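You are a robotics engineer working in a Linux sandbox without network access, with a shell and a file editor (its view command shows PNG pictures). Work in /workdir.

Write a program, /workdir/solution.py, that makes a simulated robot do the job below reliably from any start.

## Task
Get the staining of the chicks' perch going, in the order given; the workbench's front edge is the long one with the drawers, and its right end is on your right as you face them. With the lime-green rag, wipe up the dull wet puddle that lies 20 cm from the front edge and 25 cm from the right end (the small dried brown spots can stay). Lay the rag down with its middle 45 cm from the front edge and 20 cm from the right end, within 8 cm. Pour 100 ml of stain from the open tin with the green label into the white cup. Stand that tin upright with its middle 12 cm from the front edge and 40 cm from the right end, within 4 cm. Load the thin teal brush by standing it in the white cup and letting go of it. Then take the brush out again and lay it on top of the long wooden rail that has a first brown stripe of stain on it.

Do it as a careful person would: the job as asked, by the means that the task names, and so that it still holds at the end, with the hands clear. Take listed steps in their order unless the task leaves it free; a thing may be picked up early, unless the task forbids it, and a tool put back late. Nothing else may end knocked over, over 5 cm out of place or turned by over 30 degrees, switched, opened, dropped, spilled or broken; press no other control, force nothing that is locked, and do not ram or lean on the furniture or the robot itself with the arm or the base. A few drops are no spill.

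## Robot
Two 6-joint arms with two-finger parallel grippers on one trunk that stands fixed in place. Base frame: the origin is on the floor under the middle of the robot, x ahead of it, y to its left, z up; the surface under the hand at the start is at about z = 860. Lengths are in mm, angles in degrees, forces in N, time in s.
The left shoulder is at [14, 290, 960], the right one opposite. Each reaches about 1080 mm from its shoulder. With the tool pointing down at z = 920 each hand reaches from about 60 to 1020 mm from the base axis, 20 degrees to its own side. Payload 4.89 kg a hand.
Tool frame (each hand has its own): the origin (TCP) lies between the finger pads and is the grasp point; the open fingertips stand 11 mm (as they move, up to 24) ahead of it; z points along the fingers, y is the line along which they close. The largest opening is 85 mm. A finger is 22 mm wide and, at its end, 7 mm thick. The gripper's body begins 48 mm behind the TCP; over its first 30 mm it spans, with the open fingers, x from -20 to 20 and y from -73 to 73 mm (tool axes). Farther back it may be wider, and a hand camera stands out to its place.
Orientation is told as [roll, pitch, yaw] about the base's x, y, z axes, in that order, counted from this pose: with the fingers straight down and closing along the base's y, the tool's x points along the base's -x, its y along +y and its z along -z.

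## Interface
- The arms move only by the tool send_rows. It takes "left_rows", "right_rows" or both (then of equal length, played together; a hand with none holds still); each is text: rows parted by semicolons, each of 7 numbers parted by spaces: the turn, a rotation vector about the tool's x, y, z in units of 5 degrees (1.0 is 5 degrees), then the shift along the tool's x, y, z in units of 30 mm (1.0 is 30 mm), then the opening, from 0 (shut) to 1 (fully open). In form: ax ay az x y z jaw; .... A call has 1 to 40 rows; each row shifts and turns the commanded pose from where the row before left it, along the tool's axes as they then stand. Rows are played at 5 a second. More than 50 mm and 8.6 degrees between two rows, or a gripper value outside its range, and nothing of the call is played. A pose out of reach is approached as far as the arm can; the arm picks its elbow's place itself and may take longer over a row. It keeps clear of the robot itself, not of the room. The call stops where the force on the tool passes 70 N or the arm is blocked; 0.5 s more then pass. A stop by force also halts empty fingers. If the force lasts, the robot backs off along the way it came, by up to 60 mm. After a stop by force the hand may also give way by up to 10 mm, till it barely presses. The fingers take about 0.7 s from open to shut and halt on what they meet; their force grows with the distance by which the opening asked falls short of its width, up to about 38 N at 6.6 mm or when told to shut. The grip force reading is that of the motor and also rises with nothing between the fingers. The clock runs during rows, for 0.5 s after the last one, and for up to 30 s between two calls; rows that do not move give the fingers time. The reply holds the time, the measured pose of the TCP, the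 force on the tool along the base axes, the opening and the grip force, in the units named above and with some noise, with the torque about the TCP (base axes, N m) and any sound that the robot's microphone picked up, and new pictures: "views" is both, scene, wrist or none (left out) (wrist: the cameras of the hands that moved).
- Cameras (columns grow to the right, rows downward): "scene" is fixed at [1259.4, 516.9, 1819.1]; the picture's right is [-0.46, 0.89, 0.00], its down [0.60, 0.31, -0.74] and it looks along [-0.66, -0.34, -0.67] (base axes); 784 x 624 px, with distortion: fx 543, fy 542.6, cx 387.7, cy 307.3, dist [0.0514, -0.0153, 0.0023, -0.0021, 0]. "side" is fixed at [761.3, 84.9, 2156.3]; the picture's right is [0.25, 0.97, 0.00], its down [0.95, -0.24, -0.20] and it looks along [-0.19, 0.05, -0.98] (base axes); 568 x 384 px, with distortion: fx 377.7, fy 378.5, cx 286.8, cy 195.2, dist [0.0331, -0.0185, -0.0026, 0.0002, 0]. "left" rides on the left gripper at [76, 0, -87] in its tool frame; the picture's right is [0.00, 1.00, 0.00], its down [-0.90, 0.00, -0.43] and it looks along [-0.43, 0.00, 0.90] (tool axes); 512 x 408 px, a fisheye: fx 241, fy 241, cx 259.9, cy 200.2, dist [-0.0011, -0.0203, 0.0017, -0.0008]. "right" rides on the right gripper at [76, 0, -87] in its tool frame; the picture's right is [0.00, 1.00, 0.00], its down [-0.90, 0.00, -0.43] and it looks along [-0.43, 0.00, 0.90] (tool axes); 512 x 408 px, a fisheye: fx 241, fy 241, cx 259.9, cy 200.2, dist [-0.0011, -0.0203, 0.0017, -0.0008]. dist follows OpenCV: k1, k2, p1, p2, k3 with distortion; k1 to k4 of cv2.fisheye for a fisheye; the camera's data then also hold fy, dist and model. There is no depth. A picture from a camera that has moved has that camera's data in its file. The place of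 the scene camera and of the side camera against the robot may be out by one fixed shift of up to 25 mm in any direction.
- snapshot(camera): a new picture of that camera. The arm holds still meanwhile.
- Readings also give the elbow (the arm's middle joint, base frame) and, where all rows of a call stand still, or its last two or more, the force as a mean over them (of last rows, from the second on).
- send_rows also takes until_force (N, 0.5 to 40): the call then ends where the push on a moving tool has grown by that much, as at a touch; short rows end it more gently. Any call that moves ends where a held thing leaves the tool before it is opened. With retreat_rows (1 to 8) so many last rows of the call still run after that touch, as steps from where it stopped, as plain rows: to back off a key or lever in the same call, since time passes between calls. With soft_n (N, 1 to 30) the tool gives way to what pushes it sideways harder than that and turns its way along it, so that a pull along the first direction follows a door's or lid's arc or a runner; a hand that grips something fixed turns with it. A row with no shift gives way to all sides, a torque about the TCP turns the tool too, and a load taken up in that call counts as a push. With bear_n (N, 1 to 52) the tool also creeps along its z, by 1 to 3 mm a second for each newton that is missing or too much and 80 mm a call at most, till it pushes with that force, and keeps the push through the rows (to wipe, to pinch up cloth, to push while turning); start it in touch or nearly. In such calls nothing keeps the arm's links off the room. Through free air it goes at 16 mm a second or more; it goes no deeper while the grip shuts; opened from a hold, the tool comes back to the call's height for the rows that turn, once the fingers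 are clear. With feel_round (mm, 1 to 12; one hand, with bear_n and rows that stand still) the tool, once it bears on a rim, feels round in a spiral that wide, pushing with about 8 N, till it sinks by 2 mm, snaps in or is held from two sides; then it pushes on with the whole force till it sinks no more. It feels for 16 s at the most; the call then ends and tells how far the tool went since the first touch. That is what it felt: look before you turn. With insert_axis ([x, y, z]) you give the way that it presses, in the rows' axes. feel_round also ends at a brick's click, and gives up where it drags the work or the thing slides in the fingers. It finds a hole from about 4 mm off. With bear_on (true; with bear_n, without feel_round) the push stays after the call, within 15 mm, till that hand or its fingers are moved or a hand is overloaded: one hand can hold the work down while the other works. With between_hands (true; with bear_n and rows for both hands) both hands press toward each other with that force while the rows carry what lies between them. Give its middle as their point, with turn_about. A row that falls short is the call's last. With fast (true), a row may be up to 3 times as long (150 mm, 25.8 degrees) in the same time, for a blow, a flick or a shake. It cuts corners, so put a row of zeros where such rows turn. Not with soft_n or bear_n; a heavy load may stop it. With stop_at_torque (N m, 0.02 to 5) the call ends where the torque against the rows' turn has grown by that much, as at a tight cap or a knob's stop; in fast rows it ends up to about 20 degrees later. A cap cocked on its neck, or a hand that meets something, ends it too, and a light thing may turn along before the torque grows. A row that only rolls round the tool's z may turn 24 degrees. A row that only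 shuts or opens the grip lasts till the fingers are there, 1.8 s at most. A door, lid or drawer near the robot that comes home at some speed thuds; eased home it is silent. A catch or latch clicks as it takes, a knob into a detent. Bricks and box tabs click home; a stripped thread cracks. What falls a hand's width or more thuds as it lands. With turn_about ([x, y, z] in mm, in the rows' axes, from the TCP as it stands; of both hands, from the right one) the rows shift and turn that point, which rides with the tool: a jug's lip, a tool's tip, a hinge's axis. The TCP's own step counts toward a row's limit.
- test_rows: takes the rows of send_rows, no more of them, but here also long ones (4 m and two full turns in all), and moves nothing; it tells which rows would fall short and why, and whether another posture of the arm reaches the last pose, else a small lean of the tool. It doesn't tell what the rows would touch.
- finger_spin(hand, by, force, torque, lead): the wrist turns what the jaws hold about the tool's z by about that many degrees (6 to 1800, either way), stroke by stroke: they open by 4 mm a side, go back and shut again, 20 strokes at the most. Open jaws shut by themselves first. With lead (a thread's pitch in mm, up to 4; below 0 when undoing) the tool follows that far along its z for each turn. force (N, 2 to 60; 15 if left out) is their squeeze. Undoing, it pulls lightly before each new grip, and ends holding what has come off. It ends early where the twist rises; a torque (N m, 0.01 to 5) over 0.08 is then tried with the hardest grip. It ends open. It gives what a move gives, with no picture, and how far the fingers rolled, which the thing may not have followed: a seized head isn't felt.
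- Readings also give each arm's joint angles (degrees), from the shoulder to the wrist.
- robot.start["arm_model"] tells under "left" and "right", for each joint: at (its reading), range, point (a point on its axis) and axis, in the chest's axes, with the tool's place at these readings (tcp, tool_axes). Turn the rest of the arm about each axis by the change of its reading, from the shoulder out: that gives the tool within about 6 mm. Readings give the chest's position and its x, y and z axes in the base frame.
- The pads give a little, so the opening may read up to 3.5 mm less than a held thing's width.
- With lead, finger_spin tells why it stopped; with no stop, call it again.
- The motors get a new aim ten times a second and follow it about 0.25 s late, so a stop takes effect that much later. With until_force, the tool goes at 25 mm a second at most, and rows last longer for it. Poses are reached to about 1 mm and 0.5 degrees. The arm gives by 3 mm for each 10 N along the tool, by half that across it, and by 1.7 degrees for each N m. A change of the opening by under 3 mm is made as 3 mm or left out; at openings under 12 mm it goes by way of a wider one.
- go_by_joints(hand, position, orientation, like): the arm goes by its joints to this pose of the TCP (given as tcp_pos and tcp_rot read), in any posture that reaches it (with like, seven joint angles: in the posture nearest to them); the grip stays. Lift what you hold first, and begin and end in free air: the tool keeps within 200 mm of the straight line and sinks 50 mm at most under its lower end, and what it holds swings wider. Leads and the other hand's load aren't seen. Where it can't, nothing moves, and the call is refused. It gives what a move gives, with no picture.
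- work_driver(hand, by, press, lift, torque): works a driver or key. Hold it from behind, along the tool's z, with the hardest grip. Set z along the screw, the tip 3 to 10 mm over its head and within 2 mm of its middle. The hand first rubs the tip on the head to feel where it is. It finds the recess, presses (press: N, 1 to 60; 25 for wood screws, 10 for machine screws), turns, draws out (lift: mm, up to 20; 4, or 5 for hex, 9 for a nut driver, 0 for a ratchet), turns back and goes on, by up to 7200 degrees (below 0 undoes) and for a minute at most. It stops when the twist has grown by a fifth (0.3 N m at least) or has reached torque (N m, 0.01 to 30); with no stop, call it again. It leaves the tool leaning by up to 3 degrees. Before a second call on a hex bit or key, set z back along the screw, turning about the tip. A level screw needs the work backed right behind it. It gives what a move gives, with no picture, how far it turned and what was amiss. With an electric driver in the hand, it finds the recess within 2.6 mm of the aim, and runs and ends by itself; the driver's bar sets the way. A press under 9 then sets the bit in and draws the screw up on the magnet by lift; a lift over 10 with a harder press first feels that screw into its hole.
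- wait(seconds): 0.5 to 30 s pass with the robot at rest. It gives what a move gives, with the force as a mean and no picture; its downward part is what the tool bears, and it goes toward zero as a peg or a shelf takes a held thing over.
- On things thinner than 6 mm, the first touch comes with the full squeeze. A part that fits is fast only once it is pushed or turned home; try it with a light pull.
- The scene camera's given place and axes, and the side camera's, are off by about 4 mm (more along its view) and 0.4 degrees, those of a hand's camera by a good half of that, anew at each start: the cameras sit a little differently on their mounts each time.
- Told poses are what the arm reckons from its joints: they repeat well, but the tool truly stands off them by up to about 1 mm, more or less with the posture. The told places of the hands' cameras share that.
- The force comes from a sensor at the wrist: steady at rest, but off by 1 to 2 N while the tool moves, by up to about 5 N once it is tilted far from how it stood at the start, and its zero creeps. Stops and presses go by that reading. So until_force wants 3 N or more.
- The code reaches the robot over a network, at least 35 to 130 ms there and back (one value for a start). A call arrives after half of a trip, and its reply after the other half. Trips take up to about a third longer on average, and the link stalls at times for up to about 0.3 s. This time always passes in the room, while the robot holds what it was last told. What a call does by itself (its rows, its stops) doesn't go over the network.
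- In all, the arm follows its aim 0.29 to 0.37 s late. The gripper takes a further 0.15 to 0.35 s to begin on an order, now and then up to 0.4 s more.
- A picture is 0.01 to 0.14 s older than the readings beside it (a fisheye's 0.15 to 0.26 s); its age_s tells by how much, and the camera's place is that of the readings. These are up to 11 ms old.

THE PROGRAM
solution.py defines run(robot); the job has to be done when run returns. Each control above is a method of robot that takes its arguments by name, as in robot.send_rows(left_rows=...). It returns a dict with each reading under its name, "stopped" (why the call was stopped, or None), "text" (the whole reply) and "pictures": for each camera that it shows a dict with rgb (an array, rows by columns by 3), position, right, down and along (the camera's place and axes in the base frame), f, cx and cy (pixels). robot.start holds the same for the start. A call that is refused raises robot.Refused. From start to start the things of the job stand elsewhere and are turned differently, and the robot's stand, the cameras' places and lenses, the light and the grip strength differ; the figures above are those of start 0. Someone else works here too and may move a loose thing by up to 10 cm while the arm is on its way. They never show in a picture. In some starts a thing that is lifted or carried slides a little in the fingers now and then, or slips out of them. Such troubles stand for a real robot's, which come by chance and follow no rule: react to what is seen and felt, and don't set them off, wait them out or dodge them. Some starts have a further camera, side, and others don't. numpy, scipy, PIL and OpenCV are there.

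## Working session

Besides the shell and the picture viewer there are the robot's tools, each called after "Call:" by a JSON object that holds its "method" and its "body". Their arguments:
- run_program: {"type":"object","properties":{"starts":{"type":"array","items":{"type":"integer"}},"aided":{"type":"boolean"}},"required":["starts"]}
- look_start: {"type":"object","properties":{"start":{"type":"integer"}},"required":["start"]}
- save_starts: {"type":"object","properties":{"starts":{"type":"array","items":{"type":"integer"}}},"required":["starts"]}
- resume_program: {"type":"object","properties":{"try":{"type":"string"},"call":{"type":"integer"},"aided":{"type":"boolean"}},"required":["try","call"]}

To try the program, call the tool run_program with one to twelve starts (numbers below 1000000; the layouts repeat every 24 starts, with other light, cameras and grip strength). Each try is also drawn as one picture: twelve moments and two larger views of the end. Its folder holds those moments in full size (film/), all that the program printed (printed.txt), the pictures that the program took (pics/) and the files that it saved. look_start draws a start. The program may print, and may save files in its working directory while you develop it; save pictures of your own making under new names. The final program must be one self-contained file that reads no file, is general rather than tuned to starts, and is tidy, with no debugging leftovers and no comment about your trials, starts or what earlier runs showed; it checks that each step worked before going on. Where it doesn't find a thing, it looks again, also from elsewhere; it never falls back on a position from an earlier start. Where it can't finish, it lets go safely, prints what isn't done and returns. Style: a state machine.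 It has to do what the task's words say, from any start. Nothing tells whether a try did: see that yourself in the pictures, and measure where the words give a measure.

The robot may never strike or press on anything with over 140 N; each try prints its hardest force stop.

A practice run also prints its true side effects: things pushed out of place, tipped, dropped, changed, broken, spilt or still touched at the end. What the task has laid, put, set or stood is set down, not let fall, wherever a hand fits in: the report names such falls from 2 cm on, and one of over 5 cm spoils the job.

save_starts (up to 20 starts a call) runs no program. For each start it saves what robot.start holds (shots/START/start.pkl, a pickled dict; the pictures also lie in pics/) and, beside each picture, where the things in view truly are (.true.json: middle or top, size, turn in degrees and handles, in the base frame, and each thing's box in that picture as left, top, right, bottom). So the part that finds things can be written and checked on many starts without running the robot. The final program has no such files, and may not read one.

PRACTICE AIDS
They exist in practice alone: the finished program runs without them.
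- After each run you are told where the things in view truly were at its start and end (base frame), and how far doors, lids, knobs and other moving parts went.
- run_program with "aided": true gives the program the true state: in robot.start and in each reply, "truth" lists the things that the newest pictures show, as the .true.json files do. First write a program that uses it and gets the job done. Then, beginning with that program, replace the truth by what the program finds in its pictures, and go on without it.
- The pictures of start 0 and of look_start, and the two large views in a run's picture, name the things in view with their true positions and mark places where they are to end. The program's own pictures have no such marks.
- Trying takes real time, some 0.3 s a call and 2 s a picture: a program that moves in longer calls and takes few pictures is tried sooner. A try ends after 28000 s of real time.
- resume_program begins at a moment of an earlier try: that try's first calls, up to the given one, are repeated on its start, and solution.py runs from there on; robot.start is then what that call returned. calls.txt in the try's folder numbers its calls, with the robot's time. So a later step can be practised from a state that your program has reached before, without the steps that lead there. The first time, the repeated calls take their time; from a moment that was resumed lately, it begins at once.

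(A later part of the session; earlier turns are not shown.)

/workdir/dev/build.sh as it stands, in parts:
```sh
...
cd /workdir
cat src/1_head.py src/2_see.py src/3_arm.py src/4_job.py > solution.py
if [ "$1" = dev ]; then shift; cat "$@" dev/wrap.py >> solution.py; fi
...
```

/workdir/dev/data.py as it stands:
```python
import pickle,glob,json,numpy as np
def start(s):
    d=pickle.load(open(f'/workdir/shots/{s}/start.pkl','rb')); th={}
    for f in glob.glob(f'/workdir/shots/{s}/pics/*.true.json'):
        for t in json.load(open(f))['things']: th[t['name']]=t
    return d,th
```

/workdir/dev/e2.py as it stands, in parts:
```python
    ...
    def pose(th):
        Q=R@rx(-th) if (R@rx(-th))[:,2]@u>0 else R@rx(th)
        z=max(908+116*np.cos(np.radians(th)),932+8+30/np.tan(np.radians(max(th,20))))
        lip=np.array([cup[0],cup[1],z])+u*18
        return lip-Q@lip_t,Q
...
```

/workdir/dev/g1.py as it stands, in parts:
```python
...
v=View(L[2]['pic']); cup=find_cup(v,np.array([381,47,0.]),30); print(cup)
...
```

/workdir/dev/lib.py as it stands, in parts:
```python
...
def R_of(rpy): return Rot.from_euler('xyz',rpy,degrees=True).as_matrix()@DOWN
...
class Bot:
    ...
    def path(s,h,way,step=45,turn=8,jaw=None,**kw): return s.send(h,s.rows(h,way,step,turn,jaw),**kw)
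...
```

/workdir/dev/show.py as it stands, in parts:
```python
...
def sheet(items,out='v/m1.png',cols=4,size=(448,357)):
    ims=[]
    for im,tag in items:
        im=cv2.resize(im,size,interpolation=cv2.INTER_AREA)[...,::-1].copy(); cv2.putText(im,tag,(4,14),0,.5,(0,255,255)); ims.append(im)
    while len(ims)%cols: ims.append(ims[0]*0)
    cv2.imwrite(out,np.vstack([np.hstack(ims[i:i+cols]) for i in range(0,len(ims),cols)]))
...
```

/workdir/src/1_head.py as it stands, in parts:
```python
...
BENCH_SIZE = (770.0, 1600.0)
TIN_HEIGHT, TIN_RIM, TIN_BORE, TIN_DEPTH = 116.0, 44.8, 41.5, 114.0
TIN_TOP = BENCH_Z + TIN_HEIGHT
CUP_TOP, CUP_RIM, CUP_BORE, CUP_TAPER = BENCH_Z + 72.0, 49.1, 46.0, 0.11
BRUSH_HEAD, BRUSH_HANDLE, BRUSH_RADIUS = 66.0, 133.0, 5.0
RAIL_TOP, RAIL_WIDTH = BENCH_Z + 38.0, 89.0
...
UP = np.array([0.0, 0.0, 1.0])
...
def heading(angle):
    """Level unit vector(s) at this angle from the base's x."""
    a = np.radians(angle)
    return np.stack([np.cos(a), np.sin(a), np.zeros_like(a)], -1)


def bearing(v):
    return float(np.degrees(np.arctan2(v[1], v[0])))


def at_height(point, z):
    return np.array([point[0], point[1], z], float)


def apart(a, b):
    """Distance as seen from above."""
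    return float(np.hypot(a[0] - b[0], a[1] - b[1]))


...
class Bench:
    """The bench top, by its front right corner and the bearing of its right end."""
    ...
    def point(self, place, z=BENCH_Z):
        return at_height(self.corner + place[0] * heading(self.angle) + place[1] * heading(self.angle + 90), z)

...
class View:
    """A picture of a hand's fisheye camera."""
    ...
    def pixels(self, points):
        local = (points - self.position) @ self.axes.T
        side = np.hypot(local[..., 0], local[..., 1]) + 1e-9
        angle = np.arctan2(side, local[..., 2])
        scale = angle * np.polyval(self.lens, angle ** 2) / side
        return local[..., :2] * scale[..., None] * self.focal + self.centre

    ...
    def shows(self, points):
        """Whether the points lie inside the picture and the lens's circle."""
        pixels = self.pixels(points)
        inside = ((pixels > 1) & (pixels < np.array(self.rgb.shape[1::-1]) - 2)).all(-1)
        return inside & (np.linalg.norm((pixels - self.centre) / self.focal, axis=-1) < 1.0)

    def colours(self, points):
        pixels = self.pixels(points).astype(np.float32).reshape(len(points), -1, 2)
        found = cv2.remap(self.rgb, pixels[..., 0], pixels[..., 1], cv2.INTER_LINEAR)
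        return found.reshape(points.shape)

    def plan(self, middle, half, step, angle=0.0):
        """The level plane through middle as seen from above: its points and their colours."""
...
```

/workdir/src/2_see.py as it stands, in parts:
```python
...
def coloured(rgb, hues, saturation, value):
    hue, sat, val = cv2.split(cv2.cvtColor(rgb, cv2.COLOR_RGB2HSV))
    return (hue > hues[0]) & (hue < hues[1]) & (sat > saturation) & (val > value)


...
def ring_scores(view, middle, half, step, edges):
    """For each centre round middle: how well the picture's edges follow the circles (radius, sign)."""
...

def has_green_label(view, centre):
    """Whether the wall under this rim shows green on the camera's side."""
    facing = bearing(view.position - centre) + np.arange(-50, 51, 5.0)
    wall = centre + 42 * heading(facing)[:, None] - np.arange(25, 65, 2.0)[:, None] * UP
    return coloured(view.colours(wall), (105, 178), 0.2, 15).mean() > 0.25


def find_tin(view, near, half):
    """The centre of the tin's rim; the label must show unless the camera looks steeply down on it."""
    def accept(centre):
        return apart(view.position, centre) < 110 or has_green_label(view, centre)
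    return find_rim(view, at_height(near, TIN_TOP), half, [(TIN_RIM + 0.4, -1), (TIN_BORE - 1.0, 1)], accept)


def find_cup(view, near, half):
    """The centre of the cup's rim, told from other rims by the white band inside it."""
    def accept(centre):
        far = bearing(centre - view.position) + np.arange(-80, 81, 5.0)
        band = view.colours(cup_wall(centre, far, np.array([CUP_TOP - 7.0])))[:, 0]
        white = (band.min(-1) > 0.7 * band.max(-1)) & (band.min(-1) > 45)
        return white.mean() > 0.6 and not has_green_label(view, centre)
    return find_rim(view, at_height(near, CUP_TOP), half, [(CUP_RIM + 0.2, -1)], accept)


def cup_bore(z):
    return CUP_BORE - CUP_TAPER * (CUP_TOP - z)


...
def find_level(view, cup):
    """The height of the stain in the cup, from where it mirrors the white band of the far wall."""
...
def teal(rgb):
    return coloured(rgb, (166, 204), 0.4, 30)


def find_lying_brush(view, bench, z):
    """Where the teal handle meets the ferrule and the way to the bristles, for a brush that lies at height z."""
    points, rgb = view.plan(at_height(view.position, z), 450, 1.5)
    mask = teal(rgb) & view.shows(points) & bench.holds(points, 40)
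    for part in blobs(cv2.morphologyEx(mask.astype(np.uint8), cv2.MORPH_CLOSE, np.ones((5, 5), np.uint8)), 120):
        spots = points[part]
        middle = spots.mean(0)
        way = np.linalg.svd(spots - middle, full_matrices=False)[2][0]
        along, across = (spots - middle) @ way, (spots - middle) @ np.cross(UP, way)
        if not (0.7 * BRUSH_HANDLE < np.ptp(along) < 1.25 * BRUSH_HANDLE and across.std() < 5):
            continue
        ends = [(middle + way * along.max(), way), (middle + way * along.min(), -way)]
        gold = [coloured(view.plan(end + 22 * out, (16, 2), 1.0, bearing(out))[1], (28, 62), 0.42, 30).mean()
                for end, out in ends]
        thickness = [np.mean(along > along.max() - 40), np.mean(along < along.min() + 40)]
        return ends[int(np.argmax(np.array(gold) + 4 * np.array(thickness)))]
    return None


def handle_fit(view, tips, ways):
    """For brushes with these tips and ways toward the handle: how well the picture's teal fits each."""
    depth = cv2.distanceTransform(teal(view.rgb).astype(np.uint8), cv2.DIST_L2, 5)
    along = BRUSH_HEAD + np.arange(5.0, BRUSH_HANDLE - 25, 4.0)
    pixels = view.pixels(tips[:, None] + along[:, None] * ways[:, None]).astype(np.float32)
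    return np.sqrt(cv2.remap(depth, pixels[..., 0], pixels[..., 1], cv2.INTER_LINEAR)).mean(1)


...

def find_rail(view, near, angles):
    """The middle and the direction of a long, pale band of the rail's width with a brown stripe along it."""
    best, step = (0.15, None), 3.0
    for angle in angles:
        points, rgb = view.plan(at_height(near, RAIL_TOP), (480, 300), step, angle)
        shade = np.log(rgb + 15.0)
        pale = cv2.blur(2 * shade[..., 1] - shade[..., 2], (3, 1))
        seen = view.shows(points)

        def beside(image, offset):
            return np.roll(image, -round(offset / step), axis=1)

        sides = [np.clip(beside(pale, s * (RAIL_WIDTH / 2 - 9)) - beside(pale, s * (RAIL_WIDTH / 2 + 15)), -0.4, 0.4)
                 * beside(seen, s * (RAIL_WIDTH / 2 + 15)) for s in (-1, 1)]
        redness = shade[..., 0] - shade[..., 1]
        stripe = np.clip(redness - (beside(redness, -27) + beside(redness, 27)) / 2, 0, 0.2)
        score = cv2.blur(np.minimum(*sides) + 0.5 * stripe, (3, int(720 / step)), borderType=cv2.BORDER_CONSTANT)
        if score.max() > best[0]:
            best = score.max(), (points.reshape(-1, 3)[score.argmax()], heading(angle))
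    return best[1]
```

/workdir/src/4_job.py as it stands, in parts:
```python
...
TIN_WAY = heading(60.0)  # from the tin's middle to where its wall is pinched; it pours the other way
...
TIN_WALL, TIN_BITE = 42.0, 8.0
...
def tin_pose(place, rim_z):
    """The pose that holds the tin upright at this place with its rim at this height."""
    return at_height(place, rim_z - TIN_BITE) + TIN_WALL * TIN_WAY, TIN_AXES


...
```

View /workdir/v/m1.png

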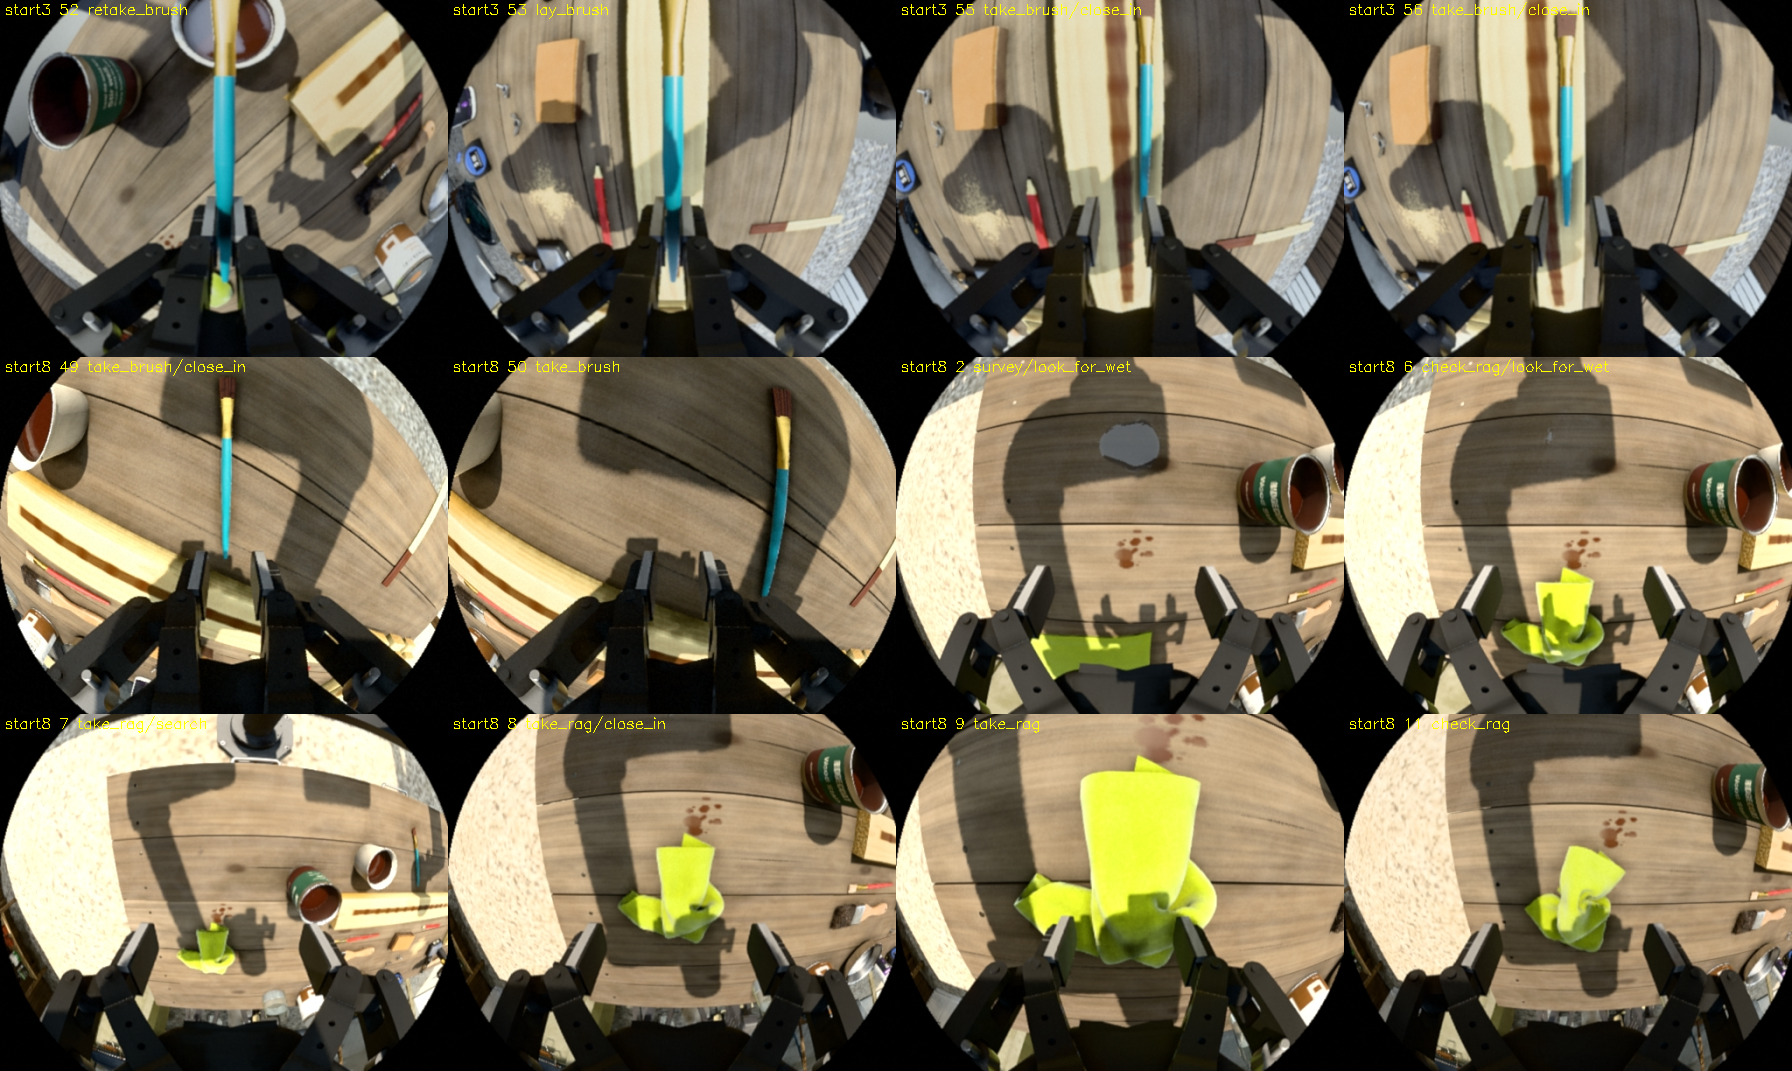

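```bash
cd /workdir && cat > dev/held.py <<'E'
import pickle,sys,glob,numpy as np
sys.path.insert(0,'dev'); from lib import *
for r in sorted(sum((glob.glob(f'runs/{a}*') for a in sys.argv[1:]),[])):
    L=pickle.load(open(r+'/log.pkl','rb')); out=[]
    for name,h,sts in(('open stain tin','right',('take_tin','pour','stand_tin')),('teal brush','left',('take_brush','stand_brush','retake','lay_brush'))):
        last=None
        for i,l in enumerate(L):
            d=l['rd']; t=l['truth'].get(name)
            if not t or not l['tag'].startswith(sts) or not(1<d[h+'_finger_gap']<15): continue
            R=R_of(d[h+'_tcp_rot']); o=R.T@(np.array(t['centre'])-d[h+'_tcp_pos']); tl=t['tilt']-np.degrees(np.arccos(-R[2,2])); o=np.r_[o,tl]
            if last is None or np.abs(o-last).max()>2.5: out.append(f"{name[-3:]}{i} {l['tag'][:7]} {np.round(o).astype(int).tolist()}"); last=o
    print(r[5:],'; '.join(out))
E
python dev/held.py 008
cat > dev/g2.py <<'E'
import sys,time,pickle,glob; sys.path.insert(0,'dev')
from data import *; from show import *
exec(''.join(open(f'src/{n}.py').read() for n in('1_head','2_see','3_arm','4_job')))
it=[]
for r in sorted(sum((glob.glob(f'runs/{a}*') for a in sys.argv[1:]),[])):
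    L=pickle.load(open(r+'/log.pkl','rb')); i0=[i for i,l in enumerate(L) if l['tag']=='watch_cup/close_in'][-1]; i1=[i for i,l in enumerate(L) if l['tag']=='check_tin' and l['cam']=='left']
    if not i1: continue
    a,b=View(L[i0]['pic']),View(L[i1[-1]]['pic']); tc=np.array(L[i0]['truth']['stain cup']['centre']); c=find_cup(a,tc,110); l0,l1=find_level(a,c),find_level(b,c)
    print(r[5:],np.round(c-tc,1)[:2],'%.1f %.1f ml %.0f'%(l0,l1,np.pi*cup_bore((l0+l1)/2)**2*(l1-l0)/1000))
    for v in(a,b):
        u=v.pixels(at_height(c,915)).astype(int); it.append((cv2.resize(v.rgb[max(0,u[1]-80):u[1]+80,u[0]-80:u[0]+80].astype(np.uint8),(300,300),interpolation=cv2.INTER_CUBIC),r[9:]))
sheet(it,cols=6,size=(300,300))
E
python dev/g2.py 008
```

```text
008_start0 tin14 take_ti [0, 41, 52, 1]; ush45 take_br [39, 1, 20, 1]; ush50 retake_ [41, 0, 13, 0]; ush51 retake_ [41, 0, 13, 5]; ush52 lay_bru [41, 0, 13, 14]
008_start13 tin15 take_ti [1, 41, 51, 1]; ush48 take_br [40, 0, 21, 1]; ush53 retake_ [43, 0, 11, 0]; ush54 retake_ [43, 0, 11, 7]
008_start22 tin14 take_ti [-1, 41, 50, 1]; ush47 take_br [42, 1, 21, 0]; ush52 retake_ [44, 0, 10, 1]; ush53 retake_ [43, 0, 10, 6]
008_start3 tin15 take_ti [-1, 42, 51, 2]; tin39 stand_t [0, 40, 58, 1]; ush46 take_br [38, 0, 20, 1]; ush51 retake_ [41, -1, 13, 0]; ush52 retake_ [41, 0, 13, 5]
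008_start7 tin14 take_ti [-1, 41, 51, 2]; ush47 take_br [40, 0, 21, 0]; ush52 retake_ [40, 0, 13, 0]; ush54 lay_bru [40, -1, 13, 8]
008_start8 tin18 take_ti [1, 41, 51, 2]; ush54 take_br [37, 0, 20, 0]; ush59 retake_ [39, 1, 15, 0]; ush60 retake_ [40, 0, 15, 5]
008_start0 [ 0.4 -2.6] 891.1 909.0 ml 102
008_start13 [-0.6 -1.1] 891.0 909.1 ml 103
008_start22 [-0.6  0.9] 889.4 906.9 ml 98
008_start3 [ 1.4 -3.1] 892.8 909.8 ml 97
008_start7 [-0.1 -2.6] 891.4 908.9 ml 99
008_start8 [-3.1 -1.1] 891.0 908.1 ml 97
```

View /workdir/v/m1.png

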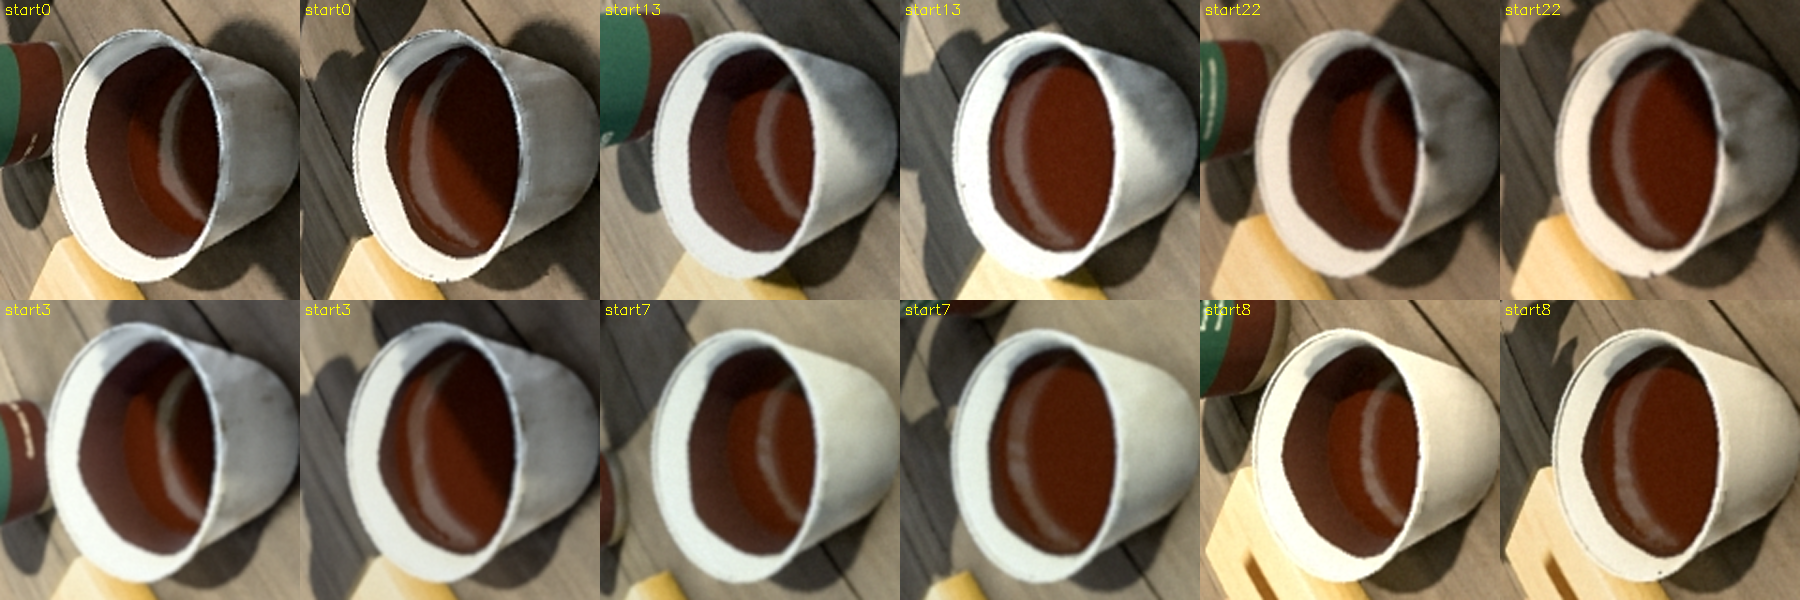

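```bash
cd /workdir && cat > dev/c1.py <<'E'
import sys,time,pickle,glob,copy; sys.path.insert(0,'dev')
from data import *; from show import *; from lib import R_of
exec(''.join(open(f'src/{n}.py').read() for n in('1_head','2_see','3_arm','4_job')))
np.set_printoptions(precision=1,suppress=True,linewidth=200)
def carried(view,pose,new):
    v=copy.copy(view); spin=new[1]@pose[1].T; v.position=new[0]+spin@(view.position-pose[0]); v.axes=view.axes@spin.T; return v
E_T=[(TIN_RIM + 0.4, -1), (TIN_BORE - 1.0, 1)]
for r in sorted(sum((glob.glob(f'runs/{a}*') for a in sys.argv[1:]),[])):
    L=pickle.load(open(r+'/log.pkl','rb')); o=[]; cs=[]; br=[]
    for i,l in enumerate(L):
        d=l['rd']; h=l['cam']; v=View(l['pic']); P=np.array(d[h+'_tcp_pos']); R=R_of(d[h+'_tcp_rot'])
        if h=='right' and l['tag'] in('take_tin','pour','stand_tin') and d['right_finger_gap']<10:
            w=carried(v,(P,R),tin_pose(np.zeros(3),0.)); best=[]
            for z in np.arange(-24,8.1,1):
                p,s=ring_scores(w,np.array([0,0,z]),6,1.0,E_T); best.append((s.max(),p.reshape(-1,3)[s.argmax()]))
            s,p=max(best,key=lambda b:b[0]); tz=50-(R.T@(np.array(l['truth']['open stain tin']['centre'])-P))[2]
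            o.append('%.2f %s/%.0f'%(s,p,tz))
        if h=='left' and l['tag'].startswith(('pour','stand_brush','retake')) and 'stain cup' in l['truth']:
            c=at_height(l['truth']['stain cup']['centre'],932); p,s=ring_scores(v,c,6,0.5,[(CUP_RIM+.2,-1)]); cs.append((l['tag'][:4],round(float(s.max()),2)))
        if h=='left' and l['tag'] in('take_brush/close_in','take_brush','check_brush') and d['left_finger_gap']>20:
            T=l['truth']['teal brush']; c=np.array(T['centre']); a=heading(T['yaw']); pts,rgb=v.plan(c,(120,12),0.5,T['yaw']); m=teal(rgb); al=((pts-c)@a)[m]
            if m.sum(): br.append('%.0f..%.1f'%(al.min(),al.max()))
    print(r[9:],'tin',*o); print('   cup pour min',min(s for t,s in cs if t=='pour'),[s for t,s in cs if t!='pour'],'brush',*br)
E
python dev/c1.py 008
```

```text
start0 tin 0.72 [ 2.8 -1.2 -5. ]/-2 0.85 [ 1.8 -2.2 -6. ]/-2 0.80 [ 2.8 -1.2 -5. ]/-2 0.76 [ 3.8 -0.2 -5. ]/-4
   cup pour min 0.45 [0.61, 0.43, 0.69, 0.67, 0.4, 0.52] brush -100..36.0 -102..35.5 -100..36.0
start13 tin 0.73 [-1.2 -0.2 -6. ]/-1 0.82 [-2.2 -0.2 -7. ]/-2 0.78 [-2.2 -1.2 -7. ]/-0 0.73 [-1.2  1.8 -5. ]/-1
   cup pour min 0.66 [0.67, 0.3, 0.6, 0.55, 0.24, 0.53] brush -98..35.0 -98..35.5 -98..35.0
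start22 tin 0.72 [ 1.8  0.8 -3. ]/-0 0.81 [ 0.8 -0.2 -5. ]/-1 0.67 [ 2.8 -0.2 -3. ]/0 0.85 [ 0.8 -0.2 -4. ]/-1
   cup pour min 0.61 [0.69, 0.38, 0.68, 0.59, 0.26, 0.52] brush -96..34.5 -97..34.5 -97..34.0
start3 tin 0.69 [ 3.8 -0.2 -4. ]/-1 0.78 [ 3.8  0.8 -5. ]/-1 0.78 [ 3.8 -1.2 -7. ]/-1 0.69 [ -6.2  -5.2 -22. ]/-8
   cup pour min 0.54 [0.57, 0.36, 0.45, 0.46, 0.35, 0.47] brush -100..37.0 -102..37.5 -89..38.0 -101..37.0 -82..37.5 -101..37.0 -81..37.5 -100..37.0 -81..37.5 -101..37.0
start7 tin 0.72 [ 0.8  1.8 -2. ]/-1 0.73 [-0.2  0.8 -4. ]/-1 0.73 [ 0.8  0.8 -3. ]/-0 0.82 [-1.2  1.8 -3. ]/-1
   cup pour min 0.47 [0.62, 0.32, 0.66, 0.65, 0.29, 0.49] brush -101..35.0 -102..35.0 -96..37.5
start8 tin 0.63 [ 2.8 -2.2  0. ]/-1 0.80 [ 1.8 -2.2 -1. ]/-1 0.79 [ 3.8 -0.2  2. ]/-1 0.76 [ 1.8 -2.2 -1. ]/-1
   cup pour min 0.54 [0.69, 0.48, 0.61, 0.6, 0.51, 0.53] brush -99..37.5 -90..40.0 -98..38.0 -99..38.5 -98..37.0
```

```bash
cd /workdir && python - <<'E'
s=open('src/1_head.py').read()
s=s.replace("66.0, 133.0, 5.0","64.0, 135.0, 5.0")
s=s.replace("BRUSH_HEAD, BRUSH_HANDLE","TIN_EDGES = ((TIN_RIM + 0.4, -1), (TIN_BORE - 1.0, 1))  # circles of a rim: radius, and whether brighter outward\nCUP_EDGES = ((CUP_RIM + 0.2, -1),)\nBRUSH_HEAD, BRUSH_HANDLE")
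open('src/1_head.py','w').write(s)
s=open('src/2_see.py').read()
s=s.replace("half, [(TIN_RIM + 0.4, -1), (TIN_BORE - 1.0, 1)], accept)","half, TIN_EDGES, accept)").replace("half, [(CUP_RIM + 0.2, -1)], accept)","half, CUP_EDGES, accept)")
s=s.replace('''def has_green_label''','''def rim_near(view, centre, edges, tolerance):
    """The centre of a rim that may be partly hidden, if it is where it is expected."""
    points, score = ring_scores(view, centre, 20, 1.0, edges)
    best = points.reshape(-1, 3)[score.argmax()]
    return best if score.max() > 0.2 and apart(best, centre) < tolerance else None


def rim_drop(view, centre):
    """How far the held tin's rim lies below this point."""
    drops = np.arange(-4.0, 27.0)
    scores = [ring_scores(view, centre - drop * UP, 1, 1.0, TIN_EDGES)[1].max() for drop in drops]
    return drops[np.argmax(scores)] if max(scores) > 0.35 else None


def has_green_label''')
s=s.replace("0.7 * BRUSH_HANDLE < np.ptp(along) < 1.25 * BRUSH_HANDLE and across.std() < 5","0.6 * BRUSH_HANDLE < np.ptp(along) < 1.5 * BRUSH_HANDLE and across.std() < 6")
s=s.replace('''def handle_fit''','''def held_brush_tip(view, position, axes, depth):
    """How far the tip of the brush in this hand stands out along the tool's x."""
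    along, across = np.arange(20.0, 115.0), np.arange(-6.0, 6.1, 1.5)
    points = position + depth * axes[:, 2] + along[:, None, None] * axes[:, 0] + across[:, None] * axes[:, 1]
    handle = teal(view.colours(points)).sum(1) >= 3
    end = np.argmax(np.cumsum(handle - 0.5))
    return along[end] + BRUSH_HEAD if end > 10 and handle[end] else None


def handle_fit''')
a=s.index('def find_rail')
s=s[:a]+'''def find_rail(view, near, half, length, angles):
    """The middle and the direction of a pale band of this length and the rail's width, with a brown stripe."""
    best, step = (0.15, None), 3.0

    def beside(image, offset):
        return np.roll(image, -round(offset / step), axis=1)

    for angle in angles:
        points, rgb = view.plan(at_height(near, RAIL_TOP), half, step, angle)
        shade = np.log(rgb + 15.0)
        pale = cv2.blur(2 * shade[..., 1] - shade[..., 2], (3, 1))
        seen = view.shows(points)
        sides = [np.clip(beside(pale, s * (RAIL_WIDTH / 2 - 9)) - beside(pale, s * (RAIL_WIDTH / 2 + 15)), -0.4, 0.4)
                 * beside(seen, s * (RAIL_WIDTH / 2 + 15)) for s in (-1, 1)]
        redness = shade[..., 0] - shade[..., 1]
        stripe = np.clip(redness - (beside(redness, -27) + beside(redness, 27)) / 2, 0, 0.2)
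        score = cv2.blur(np.minimum(*sides) + 0.5 * stripe, (3, int(length / step)), borderType=cv2.BORDER_CONSTANT)
        if score.max() > best[0]:
            best = score.max(), (points.reshape(-1, 3)[score.argmax()], heading(angle))
    return best[1]


'''
open('src/2_see.py','w').write(s)
E
cat > dev/c2.py <<'E'
import sys,time,pickle,glob,copy; sys.path.insert(0,'dev')
from data import *; from show import *; from lib import R_of
exec(''.join(open(f'src/{n}.py').read() for n in('1_head','2_see','3_arm','4_job')))
np.set_printoptions(precision=1,suppress=True,linewidth=200)
for r in sorted(sum((glob.glob(f'runs/{a}*') for a in sys.argv[1:]),[])):
    L=pickle.load(open(r+'/log.pkl','rb')); o=[]; cs=[]; br=[]; ra=[]; off=None; lb=[]
    d0,th=start(int(r.split('start')[1])%24); w=th['workbench']['top']; B=Bench(np.array([w[0]-385,w[1]-800,860.]),0.)
    for i,l in enumerate(L):
        d=l['rd']; h=l['cam']; v=View(l['pic']); P=np.array(d[h+'_tcp_pos']); R=R_of(d[h+'_tcp_rot'])
        if h=='right' and l['tag'] in('take_tin','stand_tin') and d['right_finger_gap']<10:
            c=P-42*TIN_WAY+8*UP
            if off is None: off=rim_near(v,c,TIN_EDGES,12)-c; o.append(off)
            else: o.append(rim_drop(v,c+off))
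        if h=='left' and l['tag'].startswith(('pour','stand_brush','retake')) and 'stain cup' in l['truth']:
            c=at_height(l['truth']['stain cup']['centre'],932); f=rim_near(v,c,CUP_EDGES,20); cs.append(-1 if f is None else round(apart(f,c)))
        if h=='left' and 5<d['left_finger_gap']<12:
            T=l['truth']['teal brush']; t=R.T@(np.array(T['centre'])-P); br.append('%s/%.0f'%(held_brush_tip(v,P,R,20 if t[2]>17 else 12),t[0]+99.5))
        if l['tag'] in('take_brush','take_brush/close_in') and d['left_finger_gap']>20:
            T=l['truth']['teal brush']; f=find_lying_brush(v,B,865); lb.append(f and '%.0f,%.0f'%(apart(f[0],T['centre']+35.5*heading(T['yaw'])),(bearing(f[1])-T['yaw']+180)%360-180))
        if l['tag']=='lay_brush':
            T=l['truth']['long perch rail']; f=find_rail(v,v.position,(60,170),100,np.arange(78,103,2.)); ra.append(f and '%.0f,%.0f'%(np.cross(f[0]-T['centre'],heading(T['yaw']%180))[2],bearing(f[1])-T['yaw']%180))
    print(r[9:],'tin',*o,'cup',*cs,'held',*br,'rail',*ra,'lying',*lb)
E
python dev/c2.py 008
```

```text
start0 tin [6.8 1.8 0. ] 3.0 cup 2 2 2 2 1 1 2 2 2 2 2 1 2 2 2 2 2 2 2 2 2 1 1 2 1 1 3 held 138.0/138 138.0/138 138.0/138 141.0/140 141.0/141 140.0/140 140.0/140 rail 1,-4 -2,-2 lying 1,-0 1,-0
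start13 tin [4.8 3.8 0. ] 1.0 cup 1 1 1 1 1 1 0 0 1 1 1 1 0 1 1 1 1 1 1 1 0 1 1 3 2 2 3 3 3 held 139.0/139 138.0/139 138.0/139 142.0/142 142.0/142 141.0/142 142.0/142 rail 1,-2 1,-4 lying 2,-0 2,0
start22 tin [5.8 2.8 0. ] 0.0 cup 2 2 2 2 2 2 2 2 1 2 2 2 1 1 1 1 2 1 1 1 1 1 2 1 2 2 2 2 2 held 140.0/141 138.0/141 138.0/140 141.0/143 141.0/143 142.0/143 142.0/143 rail 3,1 4,-1 lying 1,1 2,1
start3 tin [ 0.8 -0.2  0. ] 14.0 cup 3 3 3 3 3 3 3 3 3 3 3 3 3 3 3 3 3 3 3 3 3 3 7 7 6 5 3 held 139.0/138 138.0/137 137.0/138 141.0/141 141.0/141 142.0/141 rail -1,2 lying 3,-0 2,-0 5,0 3,0 5,0 4,0 5,1 4,0 5,0 3,0
start7 tin [2.8 2.8 0. ] 1.0 cup 1 1 2 1 1 1 3 3 2 2 3 3 3 3 3 2 3 3 2 1 1 1 1 3 5 2 2 4 2 held 138.0/139 139.0/138 139.0/138 139.0/139 140.0/139 140.0/139 140.0/139 rail 2,6 -2,0 lying 1,-0 0,-0
start8 tin [ 2.8 -2.2  0. ] 1.0 cup 4 4 4 4 4 4 4 4 4 4 4 4 4 4 4 4 4 4 4 4 4 4 4 4 4 5 4 4 4 held 139.0/137 139.0/137 139.0/136 141.0/139 142.0/140 140.0/139 140.0/139 rail -2,-4 -5,-2 lying 3,0 8,0 3,0 3,1
```

```bash
cd /workdir && cat > dev/c3.py <<'E'
import sys,time,pickle,glob,copy; sys.path.insert(0,'dev')
from data import *; from show import *; from lib import R_of
exec(''.join(open(f'src/{n}.py').read() for n in('1_head','2_see','3_arm','4_job')))
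it=[]
for r in sorted(sum((glob.glob(f'runs/{a}*') for a in sys.argv[1:]),[])):
    L=pickle.load(open(r+'/log.pkl','rb'))
    for i,l in enumerate(L):
        d=l['rd']; h=l['cam']
        if h=='right' and l['tag'] in('take_tin','stand_tin') and d['right_finger_gap']<10:
            it.append((cv2.resize(l['pic']['rgb'][110:320,230:440],(290,290),interpolation=cv2.INTER_CUBIC),r[9:]+l['tag']))
sheet(it,cols=6,size=(290,290))
E
python dev/c3.py 008
```

```text
(no output)
```

View /workdir/v/m1.png

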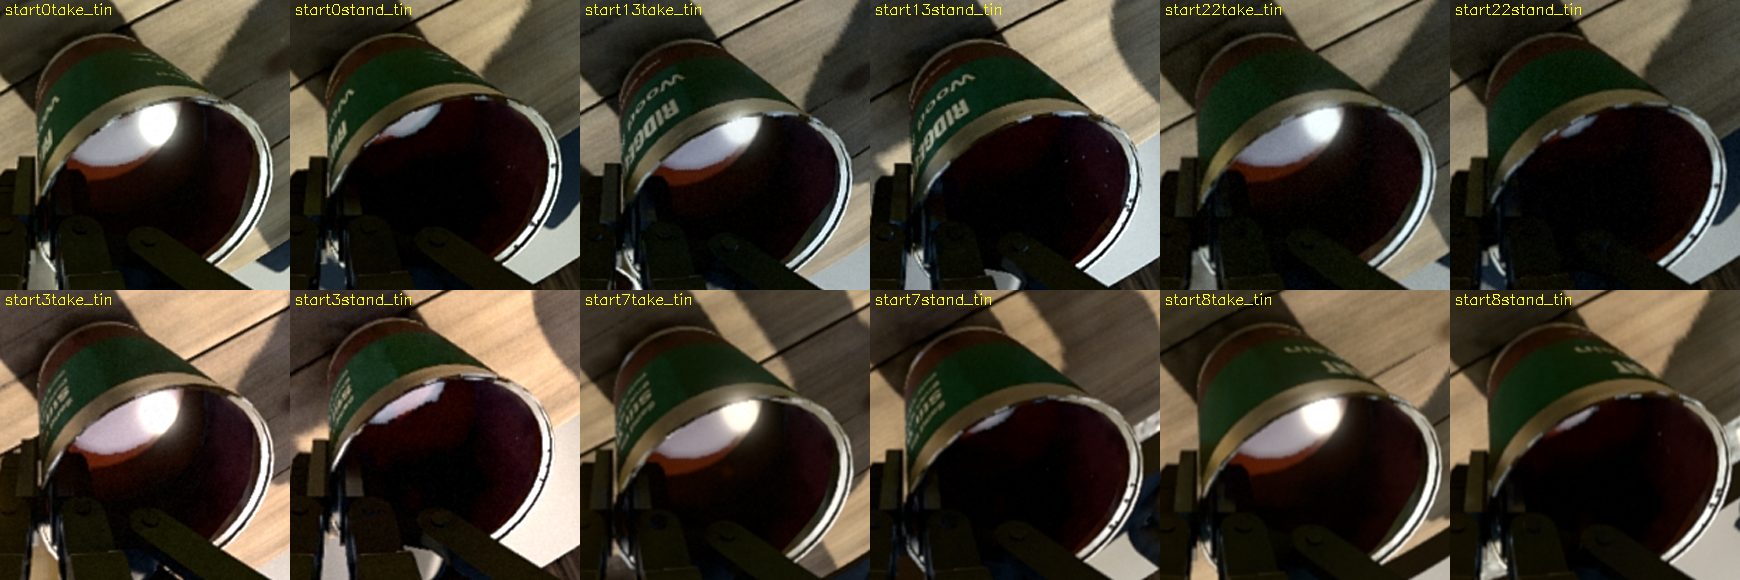

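```bash
cd /workdir && python - <<'E'
s=open('src/2_see.py').read()
a=s.index('def rim_drop'); b=s.index('def find_tin')
s=s[:a]+'''def tin_wall(view, centre, depths):
    """The colours of the wall under this rim on the camera's side, by bearing and depth."""
    facing = bearing(view.position - centre) + np.arange(-40, 41, 4.0)
    return view.colours(centre + TIN_WALL * heading(facing)[:, None] - depths[:, None] * UP)


def has_green_label(view, centre):
    return coloured(tin_wall(view, centre, np.arange(25, 65, 2.0)), (105, 178), 0.2, 15).mean() > 0.25


def label_depth(view, centre):
    """How far under this rim the upright tin's green label begins."""
    depths = np.arange(-5.0, 65.0, 0.5)
    shade = np.log(tin_wall(view, centre, depths) + 8.0)
    green = gaussian_filter1d(np.mean(shade[..., 1] - shade[..., 0], axis=0), 3, order=1, mode="nearest")
    whole = np.percentile(shade[..., 1] - shade[..., 0], 60, axis=0) > 0.1
    edge = green * np.roll(whole, -12)
    return float(depths[edge.argmax()]) if edge.max() > 0.015 else None


'''+s[b:]
open('src/2_see.py','w').write(s)
s=open('src/1_head.py').read()
s=s.replace("TIN_HEIGHT, TIN_RIM, TIN_BORE, TIN_DEPTH = 116.0, 44.8, 41.5, 114.0","TIN_HEIGHT, TIN_RIM, TIN_WALL, TIN_BORE, TIN_DEPTH = 116.0, 44.8, 42.0, 41.5, 114.0")
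open('src/1_head.py','w').write(s)
s=open('dev/c2.py').read()
s=s.replace("""            if off is None: off=rim_near(v,c,TIN_EDGES,12)-c; o.append(off)
            else: o.append(rim_drop(v,c+off))
""","""            o.append('%s/%.0f'%(label_depth(v,c),(R.T@(np.array(l['truth']['open stain tin']['centre'])-P))[2]-50))
""")
open('dev/c2.py','w').write(s)
E
python dev/c2.py 008 | cut -d' ' -f1-5
```

```text
start0 tin 20.0/2 22.0/4 cup
start13 tin 13.0/1 12.0/1 cup
start22 tin 17.5/0 17.5/1 cup
start3 tin 22.5/1 33.0/8 cup
start7 tin 14.0/1 13.0/1 cup
start8 tin 15.0/1 15.0/1 cup
```

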